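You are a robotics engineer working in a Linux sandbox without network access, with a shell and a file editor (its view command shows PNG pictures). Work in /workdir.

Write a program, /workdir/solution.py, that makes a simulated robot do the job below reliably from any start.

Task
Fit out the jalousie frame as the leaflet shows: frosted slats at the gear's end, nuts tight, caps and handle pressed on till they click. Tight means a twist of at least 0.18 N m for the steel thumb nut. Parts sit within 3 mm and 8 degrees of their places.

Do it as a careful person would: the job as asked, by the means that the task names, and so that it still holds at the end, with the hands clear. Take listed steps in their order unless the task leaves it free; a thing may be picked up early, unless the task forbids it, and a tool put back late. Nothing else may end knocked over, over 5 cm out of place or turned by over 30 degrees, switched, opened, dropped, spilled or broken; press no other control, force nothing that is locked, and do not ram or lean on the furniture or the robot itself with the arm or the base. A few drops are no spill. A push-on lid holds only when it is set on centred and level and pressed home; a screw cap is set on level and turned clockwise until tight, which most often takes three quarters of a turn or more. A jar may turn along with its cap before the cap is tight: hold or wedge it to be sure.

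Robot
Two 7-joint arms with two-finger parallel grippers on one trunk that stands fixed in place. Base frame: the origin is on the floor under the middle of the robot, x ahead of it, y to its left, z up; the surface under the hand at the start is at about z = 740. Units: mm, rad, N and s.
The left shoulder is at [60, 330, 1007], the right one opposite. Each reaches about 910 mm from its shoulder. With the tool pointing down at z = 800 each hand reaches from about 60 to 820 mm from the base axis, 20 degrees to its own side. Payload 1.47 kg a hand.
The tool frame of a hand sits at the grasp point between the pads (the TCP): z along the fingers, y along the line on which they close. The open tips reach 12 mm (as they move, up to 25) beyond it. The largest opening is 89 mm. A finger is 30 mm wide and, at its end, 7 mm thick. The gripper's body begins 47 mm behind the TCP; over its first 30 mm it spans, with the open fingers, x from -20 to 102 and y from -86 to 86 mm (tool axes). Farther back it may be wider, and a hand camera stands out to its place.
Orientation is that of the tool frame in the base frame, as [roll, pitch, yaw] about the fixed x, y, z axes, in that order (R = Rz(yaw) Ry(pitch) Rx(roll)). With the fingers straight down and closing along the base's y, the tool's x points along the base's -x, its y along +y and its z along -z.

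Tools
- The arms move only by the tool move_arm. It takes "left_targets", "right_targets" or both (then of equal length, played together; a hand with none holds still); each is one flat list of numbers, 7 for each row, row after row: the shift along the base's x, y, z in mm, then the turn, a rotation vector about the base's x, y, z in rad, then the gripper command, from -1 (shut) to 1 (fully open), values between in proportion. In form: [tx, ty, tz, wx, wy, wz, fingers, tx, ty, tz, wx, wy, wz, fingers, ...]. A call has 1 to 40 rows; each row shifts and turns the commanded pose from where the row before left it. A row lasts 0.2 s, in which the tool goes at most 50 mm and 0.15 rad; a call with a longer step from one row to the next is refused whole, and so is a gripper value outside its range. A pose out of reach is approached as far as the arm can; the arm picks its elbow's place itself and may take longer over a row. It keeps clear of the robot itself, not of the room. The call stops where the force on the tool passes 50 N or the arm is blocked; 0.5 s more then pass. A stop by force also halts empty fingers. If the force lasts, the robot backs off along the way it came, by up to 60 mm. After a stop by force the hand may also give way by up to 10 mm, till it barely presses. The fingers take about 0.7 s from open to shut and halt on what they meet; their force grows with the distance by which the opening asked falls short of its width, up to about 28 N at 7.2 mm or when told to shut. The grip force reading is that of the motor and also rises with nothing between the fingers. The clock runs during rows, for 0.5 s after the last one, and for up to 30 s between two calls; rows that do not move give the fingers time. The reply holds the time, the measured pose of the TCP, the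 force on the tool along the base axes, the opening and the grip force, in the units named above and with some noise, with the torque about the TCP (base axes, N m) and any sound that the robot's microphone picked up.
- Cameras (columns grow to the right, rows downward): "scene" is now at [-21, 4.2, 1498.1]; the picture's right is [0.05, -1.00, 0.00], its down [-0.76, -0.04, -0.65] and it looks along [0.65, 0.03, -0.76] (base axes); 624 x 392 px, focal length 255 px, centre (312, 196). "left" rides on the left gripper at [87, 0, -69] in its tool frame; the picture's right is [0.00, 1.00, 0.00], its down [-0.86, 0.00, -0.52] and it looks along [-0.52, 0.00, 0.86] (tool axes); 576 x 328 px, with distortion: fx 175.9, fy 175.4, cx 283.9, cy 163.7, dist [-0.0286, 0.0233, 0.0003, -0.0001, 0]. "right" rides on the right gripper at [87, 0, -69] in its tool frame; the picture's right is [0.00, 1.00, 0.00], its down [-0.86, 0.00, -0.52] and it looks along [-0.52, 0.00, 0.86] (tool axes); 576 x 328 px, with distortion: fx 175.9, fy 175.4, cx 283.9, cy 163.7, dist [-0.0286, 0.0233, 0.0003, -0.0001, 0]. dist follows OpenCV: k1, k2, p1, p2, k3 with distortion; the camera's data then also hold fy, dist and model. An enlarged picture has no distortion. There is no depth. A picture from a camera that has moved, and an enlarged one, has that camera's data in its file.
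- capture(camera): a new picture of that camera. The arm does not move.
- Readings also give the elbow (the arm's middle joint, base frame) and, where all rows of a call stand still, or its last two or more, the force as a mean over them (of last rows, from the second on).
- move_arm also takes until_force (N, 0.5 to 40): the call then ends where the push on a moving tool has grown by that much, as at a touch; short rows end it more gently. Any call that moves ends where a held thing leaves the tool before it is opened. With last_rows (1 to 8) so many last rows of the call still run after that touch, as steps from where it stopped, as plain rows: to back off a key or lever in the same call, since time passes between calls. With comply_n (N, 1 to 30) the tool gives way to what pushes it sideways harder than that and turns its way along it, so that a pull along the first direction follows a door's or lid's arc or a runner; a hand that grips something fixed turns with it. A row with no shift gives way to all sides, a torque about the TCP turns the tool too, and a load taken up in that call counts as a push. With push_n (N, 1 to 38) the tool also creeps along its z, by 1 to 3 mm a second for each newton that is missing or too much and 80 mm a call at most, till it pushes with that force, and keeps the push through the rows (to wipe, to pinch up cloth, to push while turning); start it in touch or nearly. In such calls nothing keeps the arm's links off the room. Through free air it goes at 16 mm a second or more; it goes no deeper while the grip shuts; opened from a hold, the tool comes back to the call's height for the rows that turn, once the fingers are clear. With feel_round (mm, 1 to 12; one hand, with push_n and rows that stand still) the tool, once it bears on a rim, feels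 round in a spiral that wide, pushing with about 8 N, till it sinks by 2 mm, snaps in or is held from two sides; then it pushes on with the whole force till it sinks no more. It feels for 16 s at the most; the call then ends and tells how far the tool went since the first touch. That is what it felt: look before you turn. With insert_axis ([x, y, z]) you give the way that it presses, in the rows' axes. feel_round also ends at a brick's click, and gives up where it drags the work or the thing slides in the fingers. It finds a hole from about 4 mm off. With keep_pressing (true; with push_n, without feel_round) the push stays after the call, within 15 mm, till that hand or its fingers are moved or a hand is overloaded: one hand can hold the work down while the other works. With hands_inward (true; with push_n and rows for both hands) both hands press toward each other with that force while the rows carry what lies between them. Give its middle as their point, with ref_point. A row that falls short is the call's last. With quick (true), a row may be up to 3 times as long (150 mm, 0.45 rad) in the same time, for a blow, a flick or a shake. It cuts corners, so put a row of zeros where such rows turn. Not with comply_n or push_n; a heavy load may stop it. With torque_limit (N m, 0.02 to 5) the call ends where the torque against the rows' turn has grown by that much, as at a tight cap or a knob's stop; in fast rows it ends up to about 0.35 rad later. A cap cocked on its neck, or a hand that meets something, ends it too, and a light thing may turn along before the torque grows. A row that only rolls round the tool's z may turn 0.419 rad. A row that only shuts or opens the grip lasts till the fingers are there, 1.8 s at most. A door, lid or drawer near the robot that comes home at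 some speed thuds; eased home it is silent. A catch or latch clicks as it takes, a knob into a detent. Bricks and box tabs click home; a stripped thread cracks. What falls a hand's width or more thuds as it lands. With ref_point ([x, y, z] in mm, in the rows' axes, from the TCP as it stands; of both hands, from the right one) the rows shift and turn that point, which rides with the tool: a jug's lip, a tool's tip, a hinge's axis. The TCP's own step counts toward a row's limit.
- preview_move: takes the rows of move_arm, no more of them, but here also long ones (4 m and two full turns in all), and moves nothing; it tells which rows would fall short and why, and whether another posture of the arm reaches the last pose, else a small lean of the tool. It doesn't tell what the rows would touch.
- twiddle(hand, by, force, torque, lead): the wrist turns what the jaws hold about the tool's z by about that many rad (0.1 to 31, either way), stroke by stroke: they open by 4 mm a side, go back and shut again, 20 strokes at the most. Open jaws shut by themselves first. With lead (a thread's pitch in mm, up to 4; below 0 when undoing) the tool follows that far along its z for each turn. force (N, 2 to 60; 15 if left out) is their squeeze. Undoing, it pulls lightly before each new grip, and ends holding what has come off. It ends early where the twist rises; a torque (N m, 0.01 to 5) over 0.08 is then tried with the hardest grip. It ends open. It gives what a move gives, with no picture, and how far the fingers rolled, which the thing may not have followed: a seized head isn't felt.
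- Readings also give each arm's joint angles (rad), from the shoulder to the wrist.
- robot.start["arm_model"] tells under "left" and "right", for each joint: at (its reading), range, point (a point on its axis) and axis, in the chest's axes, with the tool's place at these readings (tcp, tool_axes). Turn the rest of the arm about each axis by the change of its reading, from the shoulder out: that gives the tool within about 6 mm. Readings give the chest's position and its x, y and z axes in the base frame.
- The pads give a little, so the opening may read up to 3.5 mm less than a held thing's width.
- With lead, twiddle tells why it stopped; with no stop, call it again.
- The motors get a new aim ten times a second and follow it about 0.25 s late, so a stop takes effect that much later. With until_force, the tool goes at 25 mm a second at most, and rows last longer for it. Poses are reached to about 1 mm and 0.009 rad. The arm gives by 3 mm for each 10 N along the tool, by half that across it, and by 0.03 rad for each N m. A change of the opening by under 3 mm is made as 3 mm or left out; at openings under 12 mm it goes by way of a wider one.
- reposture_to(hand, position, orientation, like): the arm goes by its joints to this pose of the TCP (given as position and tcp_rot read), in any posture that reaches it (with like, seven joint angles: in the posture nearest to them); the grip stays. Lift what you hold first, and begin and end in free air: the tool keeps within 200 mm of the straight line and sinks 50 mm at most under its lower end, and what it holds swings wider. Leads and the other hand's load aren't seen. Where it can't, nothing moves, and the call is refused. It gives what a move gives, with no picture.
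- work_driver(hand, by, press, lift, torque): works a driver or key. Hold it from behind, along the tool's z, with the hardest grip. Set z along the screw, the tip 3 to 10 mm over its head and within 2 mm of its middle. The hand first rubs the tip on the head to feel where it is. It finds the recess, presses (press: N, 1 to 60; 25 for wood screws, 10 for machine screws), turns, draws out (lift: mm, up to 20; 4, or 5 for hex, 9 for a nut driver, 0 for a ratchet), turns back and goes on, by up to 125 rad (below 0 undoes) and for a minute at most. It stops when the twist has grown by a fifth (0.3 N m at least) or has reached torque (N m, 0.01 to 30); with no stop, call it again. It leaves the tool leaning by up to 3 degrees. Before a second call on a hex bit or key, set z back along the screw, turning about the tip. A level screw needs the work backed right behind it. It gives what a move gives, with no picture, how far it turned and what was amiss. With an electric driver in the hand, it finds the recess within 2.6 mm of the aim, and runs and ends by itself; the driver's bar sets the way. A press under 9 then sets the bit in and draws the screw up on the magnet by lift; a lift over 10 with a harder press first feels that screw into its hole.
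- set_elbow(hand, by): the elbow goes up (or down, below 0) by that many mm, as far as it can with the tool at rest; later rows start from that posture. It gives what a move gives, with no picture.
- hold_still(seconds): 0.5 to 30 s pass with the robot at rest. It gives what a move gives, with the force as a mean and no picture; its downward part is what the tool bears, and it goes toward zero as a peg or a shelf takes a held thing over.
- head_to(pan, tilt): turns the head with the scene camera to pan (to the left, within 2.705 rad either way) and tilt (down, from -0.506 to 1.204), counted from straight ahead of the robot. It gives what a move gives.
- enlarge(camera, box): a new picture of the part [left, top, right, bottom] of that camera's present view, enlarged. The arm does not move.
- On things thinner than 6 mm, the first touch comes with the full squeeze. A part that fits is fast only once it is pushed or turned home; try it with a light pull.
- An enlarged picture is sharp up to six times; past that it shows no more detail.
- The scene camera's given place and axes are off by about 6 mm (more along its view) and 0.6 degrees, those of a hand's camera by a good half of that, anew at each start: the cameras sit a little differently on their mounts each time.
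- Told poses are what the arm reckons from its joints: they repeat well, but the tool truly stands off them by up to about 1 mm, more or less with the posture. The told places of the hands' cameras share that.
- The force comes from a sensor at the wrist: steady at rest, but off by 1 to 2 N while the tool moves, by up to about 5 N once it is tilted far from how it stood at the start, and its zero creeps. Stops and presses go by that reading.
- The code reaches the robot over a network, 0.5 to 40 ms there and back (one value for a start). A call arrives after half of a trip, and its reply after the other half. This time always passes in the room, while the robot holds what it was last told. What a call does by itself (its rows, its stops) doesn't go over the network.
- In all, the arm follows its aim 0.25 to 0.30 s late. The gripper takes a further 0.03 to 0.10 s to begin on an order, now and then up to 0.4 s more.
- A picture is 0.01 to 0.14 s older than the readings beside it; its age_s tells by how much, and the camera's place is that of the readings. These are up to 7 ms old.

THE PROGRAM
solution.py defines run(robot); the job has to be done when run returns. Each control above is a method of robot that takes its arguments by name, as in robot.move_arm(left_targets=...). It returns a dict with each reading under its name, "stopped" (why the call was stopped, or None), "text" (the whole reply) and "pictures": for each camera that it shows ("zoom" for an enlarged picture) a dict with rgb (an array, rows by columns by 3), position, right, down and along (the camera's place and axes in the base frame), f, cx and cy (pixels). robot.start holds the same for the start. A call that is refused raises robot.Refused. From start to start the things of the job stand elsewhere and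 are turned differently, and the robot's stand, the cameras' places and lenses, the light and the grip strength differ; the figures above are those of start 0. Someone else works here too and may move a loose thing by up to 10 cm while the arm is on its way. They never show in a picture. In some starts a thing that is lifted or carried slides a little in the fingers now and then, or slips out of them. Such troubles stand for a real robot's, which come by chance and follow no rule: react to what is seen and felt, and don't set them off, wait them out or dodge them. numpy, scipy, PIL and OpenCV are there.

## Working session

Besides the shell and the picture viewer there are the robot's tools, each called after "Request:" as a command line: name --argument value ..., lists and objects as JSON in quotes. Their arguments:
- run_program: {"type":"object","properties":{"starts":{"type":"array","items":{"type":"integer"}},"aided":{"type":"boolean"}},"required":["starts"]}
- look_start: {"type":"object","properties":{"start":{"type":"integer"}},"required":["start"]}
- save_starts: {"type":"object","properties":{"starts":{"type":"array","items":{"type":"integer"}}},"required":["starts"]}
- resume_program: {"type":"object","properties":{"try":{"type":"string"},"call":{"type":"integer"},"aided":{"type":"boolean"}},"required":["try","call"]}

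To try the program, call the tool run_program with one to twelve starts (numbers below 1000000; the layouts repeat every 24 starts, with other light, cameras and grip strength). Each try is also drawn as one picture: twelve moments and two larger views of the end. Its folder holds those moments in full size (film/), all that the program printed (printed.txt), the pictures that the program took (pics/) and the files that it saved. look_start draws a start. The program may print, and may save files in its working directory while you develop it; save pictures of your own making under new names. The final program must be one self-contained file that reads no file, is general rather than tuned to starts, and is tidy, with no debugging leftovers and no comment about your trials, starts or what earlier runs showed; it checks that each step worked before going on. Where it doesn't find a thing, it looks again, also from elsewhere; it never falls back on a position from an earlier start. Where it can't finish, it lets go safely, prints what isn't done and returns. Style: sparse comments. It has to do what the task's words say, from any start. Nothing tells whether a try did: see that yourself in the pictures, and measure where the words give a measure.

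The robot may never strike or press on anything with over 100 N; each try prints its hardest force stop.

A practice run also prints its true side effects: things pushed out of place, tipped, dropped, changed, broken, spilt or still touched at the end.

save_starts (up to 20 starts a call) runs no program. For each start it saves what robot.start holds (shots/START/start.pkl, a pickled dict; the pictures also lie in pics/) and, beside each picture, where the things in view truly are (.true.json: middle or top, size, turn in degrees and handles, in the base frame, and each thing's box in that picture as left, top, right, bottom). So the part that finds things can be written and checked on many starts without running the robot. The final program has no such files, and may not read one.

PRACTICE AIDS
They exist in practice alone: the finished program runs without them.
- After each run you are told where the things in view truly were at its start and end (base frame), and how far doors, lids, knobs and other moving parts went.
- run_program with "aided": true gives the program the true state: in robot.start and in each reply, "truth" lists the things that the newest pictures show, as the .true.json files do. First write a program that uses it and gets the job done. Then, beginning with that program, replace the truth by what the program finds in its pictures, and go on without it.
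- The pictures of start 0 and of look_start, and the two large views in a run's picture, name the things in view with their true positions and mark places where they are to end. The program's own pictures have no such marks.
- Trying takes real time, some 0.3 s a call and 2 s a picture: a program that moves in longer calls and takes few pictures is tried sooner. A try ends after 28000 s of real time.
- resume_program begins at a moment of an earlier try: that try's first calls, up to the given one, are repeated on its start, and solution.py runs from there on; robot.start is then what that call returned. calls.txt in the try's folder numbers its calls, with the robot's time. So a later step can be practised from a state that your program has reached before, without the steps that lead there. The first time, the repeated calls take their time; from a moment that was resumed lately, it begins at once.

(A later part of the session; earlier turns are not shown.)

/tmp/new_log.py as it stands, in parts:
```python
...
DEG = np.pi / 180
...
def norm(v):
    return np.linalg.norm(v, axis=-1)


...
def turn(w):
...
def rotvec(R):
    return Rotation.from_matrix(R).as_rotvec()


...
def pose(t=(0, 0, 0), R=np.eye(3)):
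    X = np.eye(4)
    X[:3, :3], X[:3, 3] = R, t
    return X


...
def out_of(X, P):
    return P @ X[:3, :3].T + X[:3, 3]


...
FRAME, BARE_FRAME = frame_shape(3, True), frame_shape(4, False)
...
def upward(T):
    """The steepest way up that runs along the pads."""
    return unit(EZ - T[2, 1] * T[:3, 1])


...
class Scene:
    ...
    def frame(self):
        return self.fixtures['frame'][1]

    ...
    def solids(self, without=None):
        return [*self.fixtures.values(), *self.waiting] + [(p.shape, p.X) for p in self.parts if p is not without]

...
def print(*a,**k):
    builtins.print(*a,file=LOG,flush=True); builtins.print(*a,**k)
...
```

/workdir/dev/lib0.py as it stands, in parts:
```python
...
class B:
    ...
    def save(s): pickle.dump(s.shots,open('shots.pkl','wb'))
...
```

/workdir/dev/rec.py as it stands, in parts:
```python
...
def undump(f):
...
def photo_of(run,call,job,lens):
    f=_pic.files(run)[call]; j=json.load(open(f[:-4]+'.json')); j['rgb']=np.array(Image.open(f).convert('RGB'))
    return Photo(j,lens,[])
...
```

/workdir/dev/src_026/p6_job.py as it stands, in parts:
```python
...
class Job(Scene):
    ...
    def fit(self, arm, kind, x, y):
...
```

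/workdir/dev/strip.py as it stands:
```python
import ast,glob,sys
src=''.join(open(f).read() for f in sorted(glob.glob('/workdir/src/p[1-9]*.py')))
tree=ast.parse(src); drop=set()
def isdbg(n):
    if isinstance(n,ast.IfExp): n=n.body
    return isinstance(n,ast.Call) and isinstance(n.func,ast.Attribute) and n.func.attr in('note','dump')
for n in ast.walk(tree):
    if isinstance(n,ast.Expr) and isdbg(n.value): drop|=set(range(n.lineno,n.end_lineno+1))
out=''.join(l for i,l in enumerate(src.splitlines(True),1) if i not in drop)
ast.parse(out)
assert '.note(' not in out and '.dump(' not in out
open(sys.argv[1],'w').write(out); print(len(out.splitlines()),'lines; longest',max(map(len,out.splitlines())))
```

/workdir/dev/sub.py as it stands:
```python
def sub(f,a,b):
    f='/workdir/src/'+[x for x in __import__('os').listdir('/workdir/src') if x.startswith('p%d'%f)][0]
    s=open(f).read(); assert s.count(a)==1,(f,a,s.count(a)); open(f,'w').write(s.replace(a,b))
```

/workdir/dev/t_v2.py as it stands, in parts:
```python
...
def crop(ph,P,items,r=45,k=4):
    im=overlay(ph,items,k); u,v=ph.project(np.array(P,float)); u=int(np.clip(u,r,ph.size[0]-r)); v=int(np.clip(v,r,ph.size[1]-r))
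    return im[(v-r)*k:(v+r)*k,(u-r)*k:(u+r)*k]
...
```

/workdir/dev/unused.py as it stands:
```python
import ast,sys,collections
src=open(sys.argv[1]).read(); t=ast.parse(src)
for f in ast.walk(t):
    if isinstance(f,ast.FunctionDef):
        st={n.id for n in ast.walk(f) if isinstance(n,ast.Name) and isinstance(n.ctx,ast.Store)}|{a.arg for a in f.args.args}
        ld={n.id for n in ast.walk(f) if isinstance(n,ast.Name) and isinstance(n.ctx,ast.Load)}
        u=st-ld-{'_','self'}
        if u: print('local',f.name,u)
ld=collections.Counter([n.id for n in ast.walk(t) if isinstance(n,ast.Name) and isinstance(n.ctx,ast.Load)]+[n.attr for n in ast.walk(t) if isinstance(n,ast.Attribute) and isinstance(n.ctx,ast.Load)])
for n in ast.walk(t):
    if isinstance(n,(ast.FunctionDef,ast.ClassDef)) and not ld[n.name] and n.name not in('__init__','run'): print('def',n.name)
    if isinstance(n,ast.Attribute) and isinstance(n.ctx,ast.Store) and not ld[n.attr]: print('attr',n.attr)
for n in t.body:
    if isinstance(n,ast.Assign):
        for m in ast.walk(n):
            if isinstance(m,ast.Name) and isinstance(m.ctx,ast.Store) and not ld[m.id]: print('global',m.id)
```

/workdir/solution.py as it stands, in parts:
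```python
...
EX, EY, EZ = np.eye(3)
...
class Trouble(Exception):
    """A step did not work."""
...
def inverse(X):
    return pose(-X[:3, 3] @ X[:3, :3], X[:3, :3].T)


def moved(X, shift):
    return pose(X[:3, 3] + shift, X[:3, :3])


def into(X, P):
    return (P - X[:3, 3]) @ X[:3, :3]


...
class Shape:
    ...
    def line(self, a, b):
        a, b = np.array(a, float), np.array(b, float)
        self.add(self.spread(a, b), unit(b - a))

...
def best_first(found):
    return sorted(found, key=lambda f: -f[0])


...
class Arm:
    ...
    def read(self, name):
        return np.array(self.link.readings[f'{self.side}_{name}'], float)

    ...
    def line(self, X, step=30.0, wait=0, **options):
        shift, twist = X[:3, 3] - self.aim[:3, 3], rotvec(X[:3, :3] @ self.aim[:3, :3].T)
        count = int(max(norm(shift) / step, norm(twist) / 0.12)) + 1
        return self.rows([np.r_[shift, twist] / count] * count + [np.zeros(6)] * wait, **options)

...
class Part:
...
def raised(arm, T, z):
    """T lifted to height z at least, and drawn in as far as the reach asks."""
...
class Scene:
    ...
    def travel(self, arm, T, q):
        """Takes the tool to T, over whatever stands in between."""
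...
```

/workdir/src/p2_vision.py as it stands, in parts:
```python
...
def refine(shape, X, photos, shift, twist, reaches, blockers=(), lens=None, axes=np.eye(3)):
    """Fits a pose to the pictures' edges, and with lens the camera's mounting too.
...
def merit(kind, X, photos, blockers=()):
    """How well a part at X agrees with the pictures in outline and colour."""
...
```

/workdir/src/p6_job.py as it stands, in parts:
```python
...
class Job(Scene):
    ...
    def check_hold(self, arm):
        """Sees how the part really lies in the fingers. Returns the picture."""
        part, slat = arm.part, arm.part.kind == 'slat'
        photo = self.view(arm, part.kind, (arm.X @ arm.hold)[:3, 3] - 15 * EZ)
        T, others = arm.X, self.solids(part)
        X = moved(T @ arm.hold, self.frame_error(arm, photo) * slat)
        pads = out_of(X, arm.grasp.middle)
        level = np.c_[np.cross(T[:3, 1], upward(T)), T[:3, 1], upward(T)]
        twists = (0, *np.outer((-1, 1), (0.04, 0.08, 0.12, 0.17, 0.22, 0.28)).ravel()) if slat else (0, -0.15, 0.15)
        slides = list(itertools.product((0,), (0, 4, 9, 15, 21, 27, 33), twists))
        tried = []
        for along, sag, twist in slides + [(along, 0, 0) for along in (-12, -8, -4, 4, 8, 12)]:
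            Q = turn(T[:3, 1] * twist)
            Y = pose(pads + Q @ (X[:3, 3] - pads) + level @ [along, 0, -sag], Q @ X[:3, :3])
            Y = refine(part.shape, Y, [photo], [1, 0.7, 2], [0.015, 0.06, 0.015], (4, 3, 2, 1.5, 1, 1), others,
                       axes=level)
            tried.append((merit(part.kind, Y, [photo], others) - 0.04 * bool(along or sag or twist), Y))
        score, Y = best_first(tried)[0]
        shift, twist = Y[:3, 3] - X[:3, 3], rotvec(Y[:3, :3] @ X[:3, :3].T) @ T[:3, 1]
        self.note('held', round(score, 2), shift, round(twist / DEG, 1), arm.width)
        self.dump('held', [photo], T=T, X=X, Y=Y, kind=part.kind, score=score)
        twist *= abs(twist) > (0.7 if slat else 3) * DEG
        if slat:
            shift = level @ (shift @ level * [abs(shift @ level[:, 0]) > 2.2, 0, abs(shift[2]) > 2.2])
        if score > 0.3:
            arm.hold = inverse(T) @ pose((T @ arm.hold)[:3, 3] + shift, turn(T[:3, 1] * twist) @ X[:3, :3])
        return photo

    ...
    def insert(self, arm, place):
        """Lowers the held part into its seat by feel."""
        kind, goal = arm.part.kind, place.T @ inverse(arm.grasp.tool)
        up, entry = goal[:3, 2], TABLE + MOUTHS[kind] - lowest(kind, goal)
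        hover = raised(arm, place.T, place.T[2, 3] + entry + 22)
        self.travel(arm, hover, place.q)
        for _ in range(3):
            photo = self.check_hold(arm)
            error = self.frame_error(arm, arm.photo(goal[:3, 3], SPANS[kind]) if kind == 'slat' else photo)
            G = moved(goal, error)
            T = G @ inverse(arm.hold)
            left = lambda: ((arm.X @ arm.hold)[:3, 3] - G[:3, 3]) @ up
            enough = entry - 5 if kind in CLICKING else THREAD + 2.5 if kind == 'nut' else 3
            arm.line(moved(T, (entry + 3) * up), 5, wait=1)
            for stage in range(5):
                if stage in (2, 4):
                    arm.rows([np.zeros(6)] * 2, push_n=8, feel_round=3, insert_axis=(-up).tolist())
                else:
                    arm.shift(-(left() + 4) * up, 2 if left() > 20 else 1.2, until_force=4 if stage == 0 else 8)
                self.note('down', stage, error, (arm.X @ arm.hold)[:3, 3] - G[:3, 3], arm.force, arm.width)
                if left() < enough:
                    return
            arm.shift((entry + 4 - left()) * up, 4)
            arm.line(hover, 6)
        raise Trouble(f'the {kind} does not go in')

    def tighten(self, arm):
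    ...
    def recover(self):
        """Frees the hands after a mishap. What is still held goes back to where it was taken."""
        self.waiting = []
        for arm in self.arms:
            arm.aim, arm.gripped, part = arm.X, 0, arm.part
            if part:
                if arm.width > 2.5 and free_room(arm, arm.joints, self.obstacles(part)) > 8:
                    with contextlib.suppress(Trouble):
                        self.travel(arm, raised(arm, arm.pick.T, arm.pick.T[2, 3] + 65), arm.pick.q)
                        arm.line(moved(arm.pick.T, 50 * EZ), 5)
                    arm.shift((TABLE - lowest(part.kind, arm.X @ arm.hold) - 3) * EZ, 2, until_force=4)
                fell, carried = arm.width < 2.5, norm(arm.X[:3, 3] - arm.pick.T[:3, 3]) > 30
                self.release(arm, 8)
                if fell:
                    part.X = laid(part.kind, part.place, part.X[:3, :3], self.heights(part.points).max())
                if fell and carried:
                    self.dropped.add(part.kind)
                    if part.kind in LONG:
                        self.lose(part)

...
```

```bash
cd /workdir && cat > /tmp/t275.py <<'E'
from rec import *
job,ph,d=undump('/workdir/runs/035_start275/d0144_held_slat.pkl')
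lens=ph[0].lens; job.lens=lens
arm=job.left; T=d['T']; X0=d['X']
part=min(job.parts,key=lambda p:norm(p.place-[557,369,789])); others=job.solids(part)
level=np.c_[np.cross(T[:3,1],upward(T)),T[:3,1],upward(T)]
print('level',level, 'X',X0[:3,3])
for n in (168,182,195):
    photo=photo_of('034_start275',n,job,lens); photo.blockers=ph[0].blockers
    F=refine(FRAME,arm.frame,[photo],[2,2,.1],[1e-4,1e-4,.001],(3,2.5,2,1.5,1,1),[(p.shape,X0 if p is part else p.X) for p in job.parts])
    print(n,'frame err',F[:3,3]-arm.frame[:3,3])
    X=X0; pads=out_of(X,np.array([0,0,20.]))
    tried=[]; t0=time.process_time()
    for along,sag,twist in itertools.product((-8,-4,0,4,8),(-6,0,4,9),(0,) if n==168 else np.arange(-.4,.41,.04)):
        Q=turn(T[:3,1]*twist)
        Y=pose(pads+Q@(X[:3,3]-pads)+level@[along,0,-sag],Q@X[:3,:3])
        Y=refine(part.shape,Y,[photo],[1,.7,2],[.015,.06,.015],(4,3,2,1.5,1,1),others,axes=level)
        tried.append((merit('slat',Y,[photo],others),(along,sag,round(twist,2)),Y))
    tried.sort(key=lambda t:-t[0])
    show=tried[:3]+[t for t in tried if t[1] in((0,0,0),(4,0,0),(-4,0,0),(8,0,0),(-8,0,0),(0,0,.28),(0,0,-.28))]
    for s,k,Y in show: print('  ',round(s,2),k,np.round((Y[:3,3]-X[:3,3])@level,1),round(rotvec(Y[:3,:3]@X[:3,:3].T)@T[:3,1]/DEG,1))
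    print('  cpu',time.process_time()-t0)
E
OMP_NUM_THREADS=1 PYTHONPATH=dev:.:$PYTHONPATH timeout 300 python3 /tmp/t275.py; grep -n "def merit" -A14 src/p2_vision.py
```

```text
level [[-0. -1. -0.]
 [ 1. -0. -0.]
 [ 0. -0.  1.]] X [685.59  75.   871.99]
286:def merit(kind, X, photos, blockers=()):
287-    """How well a part at X agrees with the pictures in outline and colour."""
288-    share = hues(kind, colours(out_of(X, 0.8 * FINE[kind].cloud()), photos, blockers)).mean()
289-    score = agreement(FINE[kind], X, photos, blockers, kind not in LONG)
290-    # Bright metal mirrors the table, which hides its colour and some of its edges.
291-    score *= min(1.35 if kind == 'spindle' else 1, (0.5 if kind == 'nut' else 0.1) + 1.8 * share)
292-    return score * min(1, 0.1 + 2 * agreement(BAR_MARKS, X, photos, blockers)) ** 2 if kind == 'bar' else score
293-
294-
295-def novelty(X, photos):
296-    """The share of the colours at a small part that don't occur round it, in light or shade."""
297-    ring = around(photos[0].camera[:3, 3] - X[:3, 3], 60)
298-    inner, outer = (np.log(colours(X[:3, 3] + np.vstack([r * ring for r in radii]), photos))
299-                    for radii in ((3, 6, 9), (28, 34)))
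300-    change = inner[:, None] - outer[1:]
Traceback (most recent call last):
  File "/tmp/t275.py", line 9, in <module>
    photo=photo_of('034_start275',n,job,lens); photo.blockers=ph[0].blockers
  File "/workdir/dev/rec.py", line 57, in photo_of
    f=_pic.files(run)[call]; j=json.load(open(f[:-4]+'.json')); j['rgb']=np.array(Image.open(f).convert('RGB'))
      ~~~~~~~~~~~~~~~^^^^^^
KeyError: 168
```

```bash
cd /workdir && sed -i "s/for n in (168,182,195):/for n,c in ((168,143),(182,154),(195,165)):/; s/photo_of('034_start275',n,/photo_of('034_start275',c,/" /tmp/t275.py && OMP_NUM_THREADS=1 PYTHONPATH=dev:.:$PYTHONPATH timeout 200 python3 /tmp/t275.py
```

```text
level [[-0. -1. -0.]
 [ 1. -0. -0.]
 [ 0. -0.  1.]] X [685.59  75.   871.99]
168 frame err [ 1.35  0.07 -0.  ]
   0.84 (8, 9, 0) [ 7.4 -0.2 -7.7] 0.7
   0.83 (4, 9, 0) [ 6.9 -0.1 -7.6] 0.5
   0.72 (0, 9, 0) [-0.4 -0.2 -7.5] 1.0
   0.56 (8, 0, 0) [ 7.4  0.1 -2.6] 0.7
   0.54 (4, 0, 0) [ 6.9  0.3 -2.4] 0.3
   0.46 (0, 0, 0) [-0.3  0.2 -2.4] 1.0
   0.44 (-4, 0, 0) [-4.4  0.2 -2.3] 0.9
   0.42 (-8, 0, 0) [-8.   0.2 -2.3] 1.0
  cpu 1.241142399
182 frame err [ 1.56  0.08 -0.01]
   0.51 (8, 9, np.float64(-0.36)) [15.3  0.4 -9.6] -21.4
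   0.5 (8, 9, np.float64(-0.4)) [16.   0.4 -9.4] -21.5
   0.35 (0, 9, np.float64(-0.4)) [ 8.3  0.4 -9.2] -21.7
   0.17 (0, 0, np.float64(-0.28)) [ 5.7  0.2 -0.9] -15.2
   0.16 (0, 0, np.float64(-0.0)) [-0.6  0.1 -0.1] -0.1
   0.16 (4, 0, np.float64(-0.0)) [ 4.3  0.  -0.2] -0.5
   0.16 (-4, 0, np.float64(-0.0)) [-4.6 -0.  -0.3] -0.2
   0.14 (-8, 0, np.float64(-0.0)) [-8.1 -0.  -0.4] 0.0
   0.13 (8, 0, np.float64(-0.0)) [ 7.7 -0.  -0. ] -0.0
   0.1 (0, 0, np.float64(0.28)) [-5.7  0.   0.9] 15.8
  cpu 26.063810052999997
195 frame err [ 1.47  0.13 -0.01]
   0.8 (0, 9, np.float64(-0.36)) [ 6.8  0.  -8.7] -19.3
   0.8 (4, 9, np.float64(-0.32)) [ 7.3 -0.2 -8.7] -18.6
   0.79 (0, 9, np.float64(-0.32)) [ 6.7  0.  -8.7] -19.2
   0.28 (0, 0, np.float64(-0.28)) [ 5.3  0.3 -0.4] -15.9
   0.18 (0, 0, np.float64(-0.0)) [-0.5  0.2 -0.9] 0.1
   0.18 (4, 0, np.float64(-0.0)) [ 4.4  0.2 -0.9] -0.4
   0.17 (-4, 0, np.float64(-0.0)) [-4.6  0.1 -0.9] 0.0
   0.17 (-8, 0, np.float64(-0.0)) [-8.4  0.1 -0.9] 0.3
   0.16 (8, 0, np.float64(-0.0)) [ 7.9  0.1 -0.8] 0.0
   0.08 (0, 0, np.float64(0.28)) [-5.6  0.   0.2] 16.3
  cpu 25.671389302999998
```

```bash
cd /workdir && cat > /tmp/e2.py <<'E'
from sub import sub
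s=open('/workdir/src/p6_job.py').read()
a=s.index("        twists = (0, *np.outer((-1, 1), (0.04"); b=s.index("        score, Y = best_first(tried)[0]\n        shift, twist")
s=s[:a]+'''        sizes = (0.04, 0.08, 0.12, 0.17, 0.22, 0.28, 0.34, 0.4) if slat else (0.15,)
        sags = list(itertools.product((0,), (0, 4, 9, 15, 21, 27, 33), (0, *np.outer((-1, 1), sizes).ravel())))
        slides, tried = [(along, 0, 0) for along in (-12, -8, -4, 4, 8, 12)], [(-1, X)]
        # It may have slid both ways at once, so a second round goes on from the best fit.
        for guesses in (sags + slides, slides + [(0, 4, 0), (0, 9, 0)]):
            start = best_first(tried)[0][1]
            for along, sag, twist in guesses:
                Q = turn(T[:3, 1] * twist)
                Y = pose(pads + Q @ (start[:3, 3] - pads) + level @ [along, 0, -sag], Q @ start[:3, :3])
                Y = refine(part.shape, Y, [photo], [1, 0.7, 2], [0.015, 0.06, 0.015], (4, 3, 2, 1.5, 1, 1), others,
                           axes=level)
                tried.append((merit(part.kind, Y, [photo], others) - 0.04 * bool(along or sag or twist), Y))
'''+s[b:]
open('/workdir/src/p6_job.py','w').write(s)
sub(6,"""            arm.line(hover, 6)
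        raise Trouble(f'the {kind} does not go in')""","""            arm.line(hover, 6)
        arm.line(raised(arm, hover, hover[2, 3] + 60), 10)
        raise Trouble(f'the {kind} does not go in')""")
sub(6,"""                        self.travel(arm, raised(arm, arm.pick.T, arm.pick.T[2, 3] + 65), arm.pick.q)
                        arm.line(moved(arm.pick.T, 50 * EZ), 5)
""","""                        self.travel(arm, raised(arm, arm.pick.T, arm.pick.T[2, 3] + 100), arm.pick.q)
                        arm.line(moved(arm.pick.T @ inverse(arm.hold @ arm.grasp.tool), 50 * EZ), 5)
""")
E
PYTHONPATH=dev python3 /tmp/e2.py && ./build.sh && cat > /tmp/t2.py <<'E'
from rec import *
import sys,random
def run(job,d,photo):
    class A: pass
    arm=A(); T,X=d['T'],d['X']
    cands=[p for p in job.parts if p.kind==d['kind'] and not p.fitted]
    part=d.get('P') or Part(d['kind'],X); arm.part=part; arm.X=T; arm.hold=inverse(T)@X; arm.width=5
    arm.grasp=A(); arm.grasp.middle=np.array([0,0,20.]) if d['kind']=='slat' else into(X,T[:3,3]+22*T[:3,2])
    job.view=lambda *a:photo; job.frame_error=lambda *a:np.zeros(3)
    out={}; job.dump=lambda tag,ph,**k:out.update(k)
    job.check_hold(arm); return out
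if sys.argv[1]=='a':
    job,ph,d=undump('/workdir/runs/035_start275/d0144_held_slat.pkl'); d['P']=min(job.parts,key=lambda p:norm(p.place-[557,369,789]))
    for c in (143,154,165):
        photo=photo_of('034_start275',c,job,ph[0].lens); photo.blockers=ph[0].blockers
        t0=time.process_time(); o=run(job,d,photo); print(c,round(o['score'],2),np.round(o['Y'][:3,3]-d['X'][:3,3],1),round(rotvec(o['Y'][:3,:3]@d['X'][:3,:3].T)@d['T'][:3,1]/DEG,1),time.process_time()-t0,flush=True)
fs=sorted(glob.glob('/workdir/runs/03[15]_*/d*_held_*.pkl')); random.seed(1); random.shuffle(fs); t0=time.time(); n=0
for f in fs[sys.argv[1]=='a'::2]:
    if time.time()-t0>(45 if sys.argv[1]=='a' else 70): break
    job,ph,d=undump(f); o=run(job,d,ph[0]); n+=1
    e=norm(o['Y'][:3,3]-d['Y'][:3,3])
    if e>0.7: print(f[14:],'old %.2f new %.2f'%(d['score'],o['score']),np.round(d['Y'][:3,3]-d['X'][:3,3],1),np.round(o['Y'][:3,3]-d['X'][:3,3],1),flush=True)
print(n,'checked')
E
export OMP_NUM_THREADS=1 PYTHONPATH=dev:.:$PYTHONPATH; timeout 150 python3 /tmp/t2.py a > /tmp/a.txt 2>&1 & timeout 150 python3 /tmp/t2.py b > /tmp/b.txt 2>&1; wait; cat /tmp/a.txt /tmp/b.txt; python3 dev/strip.py solution.py; python3 dev/unused.py solution.py; awk 'length>120' solution.py; wc -l solution.py
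```

```text
2066 solution.py
143 0.8 [ 0.2  7.3 -7.7] 0.7 8.114467826999999
154 0.71 [ -0.3  11.2 -13.7] -20.5 7.895404598000001
165 0.76 [-0.   6.7 -8.7] -19.3 8.160846198000002
14 checked
23 checked
2037 lines; longest 120
2037 solution.py
```

Request:
run_program --starts '[1005,1015,1019,1021]'

```text
start 1005: the program ran to its end; ended at 1880 s after 923 calls; force stops 0; side effects: none; picture: runs/036_start1005/film.png
truly, at the start (base frame, mm): frosted glass slat middle [758.0, 419.0, 789.0], turned -80.0 degrees; frosted glass slat middle [857.0, 437.0, 789.0], turned -80.0 degrees; green glass slat middle [709.0, 411.0, 789.0], turned -80.0 degrees; green glass slat middle [808.0, 428.0, 789.0], turned -80.0 degrees; link bar middle [760.0, -226.0, 760.0], turned -90.0 degrees; link bar middle [760.0, -278.0, 760.0], turned -90.0 degrees; worm spindle middle [689.0, -128.0, 768.0], turned -173.0 degrees; gear housing middle [455.0, -463.0, 753.0], turned -85.0 degrees; keeper cap middle [674.0, -312.0, 758.0], turned 112.0 degrees; keeper cap middle [591.0, -319.0, 749.0], turned -27.0 degrees; keeper cap middle [660.0, -362.0, 758.0], turned -39.0 degrees; keeper cap middle [367.0, -379.0, 749.0], turned 129.0 degrees; steel thumb nut middle [725.0, -329.0, 765.0], turned -90.0 degrees; steel thumb nut middle [539.0, -361.0, 751.0], turned -101.0 degrees; tee handle middle [770.0, -418.0, 751.0], turned -157.0 degrees
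truly, at the end (base frame, mm): frosted glass slat middle [625.0, 75.0, 791.0], turned -90.0 degrees; frosted glass slat middle [565.0, 74.0, 792.0], turned 90.0 degrees; green glass slat middle [746.0, 74.0, 791.0], turned 90.0 degrees; green glass slat middle [685.0, 75.0, 791.0], turned -90.0 degrees; link bar middle [654.0, -71.0, 784.0], turned -90.0 degrees; link bar middle [656.0, 219.0, 784.0], turned 90.0 degrees; worm spindle middle [570.0, -125.0, 776.0], turned -143.0 degrees; gear housing middle [571.0, -125.0, 773.0], turned -90.0 degrees; keeper cap middle [745.0, 220.0, 798.0], turned -173.0 degrees; keeper cap middle [745.0, -70.0, 798.0], turned 2.0 degrees; keeper cap middle [565.0, 220.0, 798.0], turned 36.0 degrees; keeper cap middle [565.0, -70.0, 798.0], turned -126.0 degrees; steel thumb nut middle [610.0, -125.0, 781.0], turned -53.0 degrees; steel thumb nut middle [530.0, -125.0, 781.0], turned 89.0 degrees; tee handle middle [570.0, -125.0, 806.0], turned 90.0 degrees
Trying again: the cap has moved.
Trying again: the cap is not where it was.
The jalousie is fitted out.

start 1015: the program ran to its end; ended at 1737 s after 854 calls; force stops 0; side effects: none; picture: runs/036_start1015/film.png
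truly, at the start (base frame, mm): frosted glass slat middle [731.0, 430.0, 789.0], turned -117.0 degrees; frosted glass slat middle [820.0, 385.0, 789.0], turned -117.0 degrees; green glass slat middle [686.0, 453.0, 789.0], turned -117.0 degrees; green glass slat middle [775.0, 408.0, 789.0], turned -117.0 degrees; link bar middle [685.0, -220.0, 760.0], turned -87.0 degrees; link bar middle [685.0, -269.0, 760.0], turned -90.0 degrees; worm spindle middle [582.0, -185.0, 751.0], turned -9.0 degrees; gear housing middle [926.0, -246.0, 753.0], turned 40.0 degrees; keeper cap middle [607.0, -320.0, 758.0], turned -90.0 degrees; keeper cap middle [408.0, -171.0, 749.0], turned 162.0 degrees; keeper cap middle [666.0, -460.0, 749.0], turned -104.0 degrees; keeper cap middle [437.0, -424.0, 749.0], turned 116.0 degrees; steel thumb nut middle [650.0, -320.0, 765.0], turned -90.0 degrees; steel thumb nut middle [683.0, -503.0, 751.0], turned 156.0 degrees; tee handle middle [767.0, -457.0, 750.0], turned -143.0 degrees
truly, at the end (base frame, mm): frosted glass slat middle [626.0, 74.0, 791.0], turned 90.0 degrees; frosted glass slat middle [566.0, 74.0, 791.0], turned 90.0 degrees; green glass slat middle [746.0, 74.0, 791.0], turned 90.0 degrees; green glass slat middle [685.0, 74.0, 792.0], turned 90.0 degrees; link bar middle [656.0, -70.0, 784.0], turned -90.0 degrees; link bar middle [654.0, 220.0, 784.0], turned 90.0 degrees; worm spindle middle [570.0, -125.0, 776.0], turned 135.0 degrees; gear housing middle [571.0, -125.0, 773.0], turned 90.0 degrees; keeper cap middle [565.0, 220.0, 798.0], turned 4.0 degrees; keeper cap middle [745.0, -70.0, 798.0], turned 163.0 degrees; keeper cap middle [745.0, 220.0, 798.0], turned 30.0 degrees; keeper cap middle [565.0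, -70.0, 798.0], turned 147.0 degrees; steel thumb nut middle [610.0, -125.0, 781.0], turned -99.0 degrees; steel thumb nut middle [530.0, -125.0, 781.0], turned 13.0 degrees; tee handle middle [570.0, -125.0, 806.0], turned 89.0 degrees
Trying again: the cap was missed.
Trying again: the cap is not where it was.
The jalousie is fitted out.

start 1019: the program ran to its end; ended at 1467 s after 692 calls; force stops 0; side effects: none; picture: runs/036_start1019/film.png
truly, at the start (base frame, mm): frosted glass slat middle [607.0, 386.0, 789.0], turned -71.0 degrees; frosted glass slat middle [702.0, 419.0, 789.0], turned -71.0 degrees; green glass slat middle [560.0, 370.0, 789.0], turned -71.0 degrees; green glass slat middle [654.0, 403.0, 789.0], turned -71.0 degrees; link bar middle [680.0, -201.0, 760.0], turned -85.0 degrees; link bar middle [684.0, -253.0, 760.0], turned -85.0 degrees; worm spindle middle [884.0, -432.0, 768.0], turned -123.0 degrees; gear housing middle [698.0, -490.0, 753.0], turned 36.0 degrees; keeper cap middle [611.0, -311.0, 758.0], turned -85.0 degrees; keeper cap middle [471.0, -200.0, 749.0], turned 110.0 degrees; keeper cap middle [622.0, -366.0, 758.0], turned -133.0 degrees; keeper cap middle [411.0, -303.0, 749.0], turned -156.0 degrees; steel thumb nut middle [654.0, -307.0, 765.0], turned -85.0 degrees; steel thumb nut middle [658.0, -357.0, 765.0], turned -85.0 degrees; tee handle middle [716.0, -366.0, 759.0], turned -4.0 degrees
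truly, at the end (base frame, mm): frosted glass slat middle [626.0, 75.0, 791.0], turned -90.0 degrees; frosted glass slat middle [565.0, 75.0, 792.0], turned -90.0 degrees; green glass slat middle [745.0, 75.0, 791.0], turned 90.0 degrees; green glass slat middle [686.0, 75.0, 791.0], turned -90.0 degrees; link bar middle [655.0, -70.0, 784.0], turned -90.0 degrees; link bar middle [656.0, 220.0, 784.0], turned 90.0 degrees; worm spindle middle [570.0, -126.0, 776.0], turned -93.0 degrees; gear housing middle [570.0, -126.0, 773.0], turned 90.0 degrees; keeper cap middle [745.0, -70.0, 798.0], turned 5.0 degrees; keeper cap middle [565.0, -70.0, 798.0], turned 169.0 degrees; keeper cap middle [565.0, 220.0, 798.0], turned -71.0 degrees; keeper cap middle [745.0, 220.0, 798.0], turned -172.0 degrees; steel thumb nut middle [610.0, -125.0, 781.0], turned -134.0 degrees; steel thumb nut middle [530.0, -125.0, 781.0], turned -54.0 degrees; tee handle middle [570.0, -126.0, 806.0], turned 90.0 degrees
The jalousie is fitted out.

start 1021: the program ran to its end; ended at 1991 s after 1004 calls; force stops 0; side effects: none; picture: runs/036_start1021/film.png
truly, at the start (base frame, mm): frosted glass slat middle [708.0, 482.0, 789.0], turned -66.0 degrees; frosted glass slat middle [800.0, 523.0, 789.0], turned -66.0 degrees; green glass slat middle [663.0, 462.0, 789.0], turned -66.0 degrees; green glass slat middle [754.0, 503.0, 789.0], turned -66.0 degrees; link bar middle [735.0, -167.0, 760.0], turned -90.0 degrees; link bar middle [735.0, -219.0, 760.0], turned -90.0 degrees; worm spindle middle [762.0, -413.0, 768.0], turned -176.0 degrees; gear housing middle [810.0, -100.0, 753.0], turned -89.0 degrees; keeper cap middle [654.0, -285.0, 758.0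], turned -18.0 degrees; keeper cap middle [577.0, -225.0, 749.0], turned -112.0 degrees; keeper cap middle [635.0, -433.0, 749.0], turned -24.0 degrees; keeper cap middle [543.0, -368.0, 749.0], turned -172.0 degrees; steel thumb nut middle [700.0, -270.0, 765.0], turned -90.0 degrees; steel thumb nut middle [685.0, -419.0, 751.0], turned -179.0 degrees; tee handle middle [741.0, -331.0, 757.0], turned 60.0 degrees
truly, at the end (base frame, mm): frosted glass slat middle [674.0, 125.0, 791.0], turned -90.0 degrees; frosted glass slat middle [614.0, 124.0, 791.0], turned 90.0 degrees; green glass slat middle [795.0, 124.0, 791.0], turned 90.0 degrees; green glass slat middle [735.0, 124.0, 791.0], turned 90.0 degrees; link bar middle [705.0, -20.0, 784.0], turned -90.0 degrees; link bar middle [705.0, 269.0, 784.0], turned -90.0 degrees; worm spindle middle [620.0, -75.0, 776.0], turned -179.0 degrees; gear housing middle [621.0, -75.0, 773.0], turned -90.0 degrees; keeper cap middle [615.0, -20.0, 798.0], turned 102.0 degrees; keeper cap middle [795.0, -20.0, 798.0], turned -81.0 degrees; keeper cap middle [615.0, 270.0, 798.0], turned 97.0 degrees; steel thumb nut middle [660.0, -75.0, 781.0], turned -69.0 degrees; steel thumb nut middle [580.0, -75.0, 781.0], turned 58.0 degrees; tee handle middle [620.0, -75.0, 806.0], turned 90.0 degrees
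Trying again: the cap has slipped.
Trying again: the cap has slipped.
Trying again: the handle was missed.
The jalousie is fitted out.
```

```bash
cd /workdir && cp solution.py dev/solution_036.py && cp -r src dev/src_036 && ls runs/036_start1021/film runs/036_start1021/pics | tail -30 | tr '\n' ' '
```

```text
892_zoom.json 892_zoom.png 896_zoom.json 896_zoom.png 901_zoom.json 901_zoom.png 915_zoom.json 915_zoom.png 925_zoom.json 925_zoom.png 929_zoom.json 929_zoom.png 934_zoom.json 934_zoom.png 947_zoom.json 947_zoom.png 958_zoom.json 958_zoom.png 962_zoom.json 962_zoom.png 966_zoom.json 966_zoom.png 971_zoom.json 971_zoom.png 983_zoom.json 983_zoom.png 987_zoom.json 987_zoom.png 992_zoom.json 992_zoom.png 
```

View /workdir/runs/036_start1021/film.png

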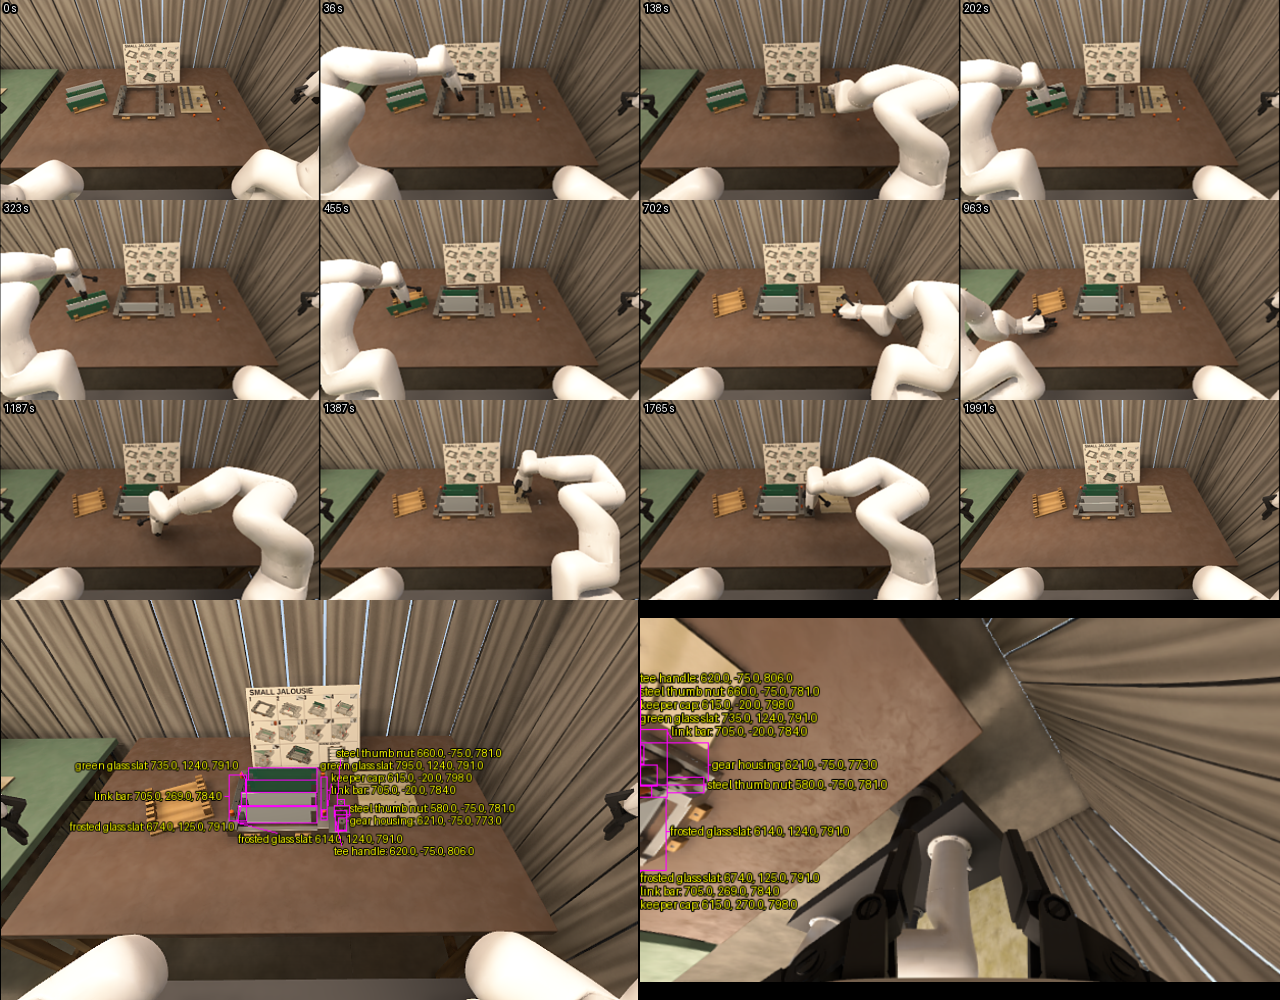

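View /workdir/runs/036_start1005/film.png

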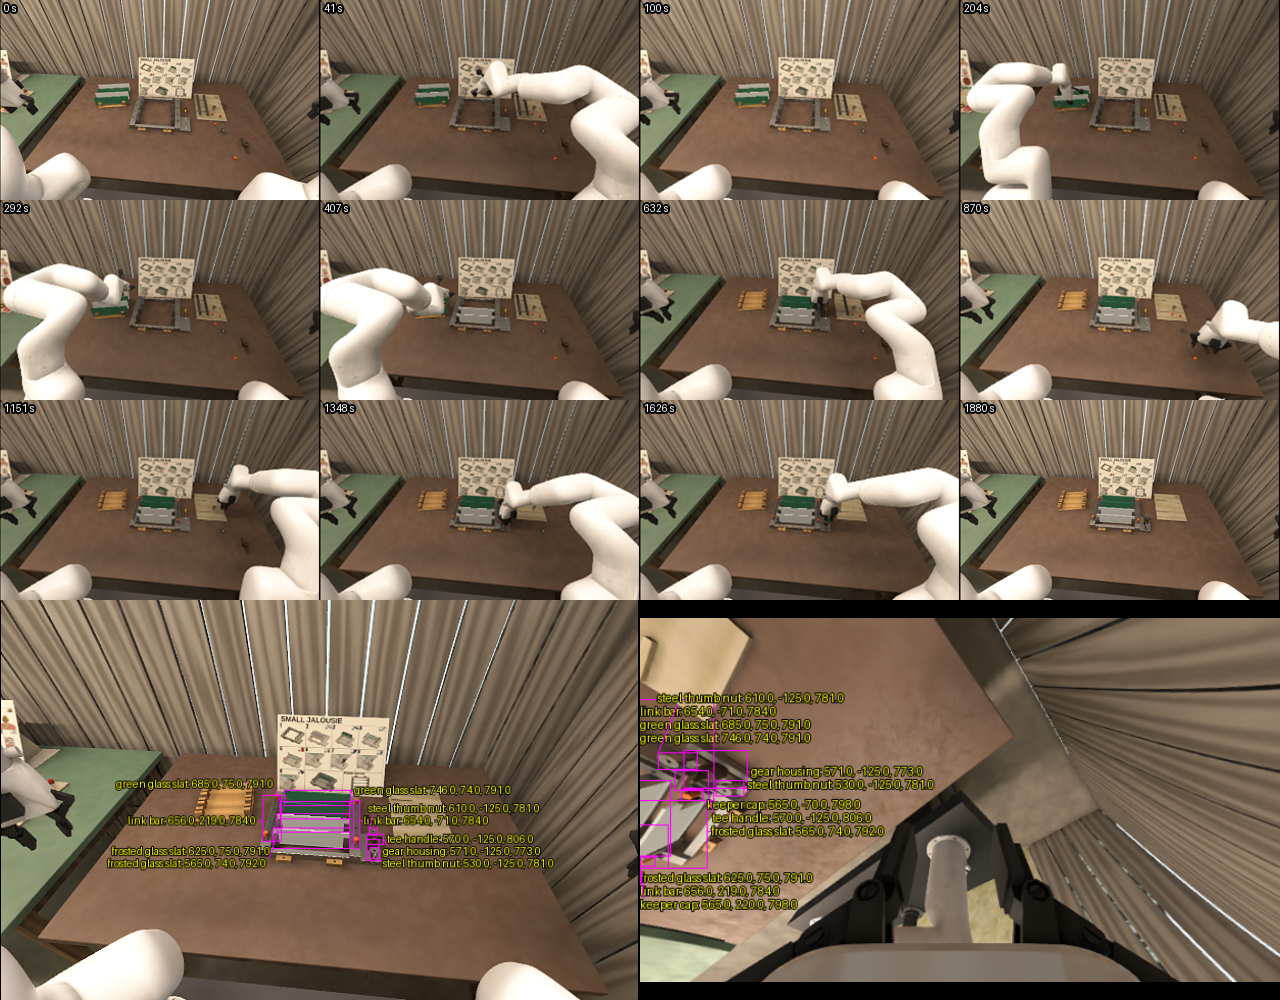

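```bash
cd /workdir && python3 - <<'E'
from PIL import Image
import glob
f=sorted(glob.glob('runs/036_start1021/film/*'))[-1]; im=Image.open(f); print(f,im.size)
s=im.width/624
im.crop([int(v*s) for v in (205,145,365,245)]).resize((1120,700),Image.LANCZOS).save('pics/m.png')
E
```

```text
runs/036_start1021/film/11_1991s.png (640, 400)
```

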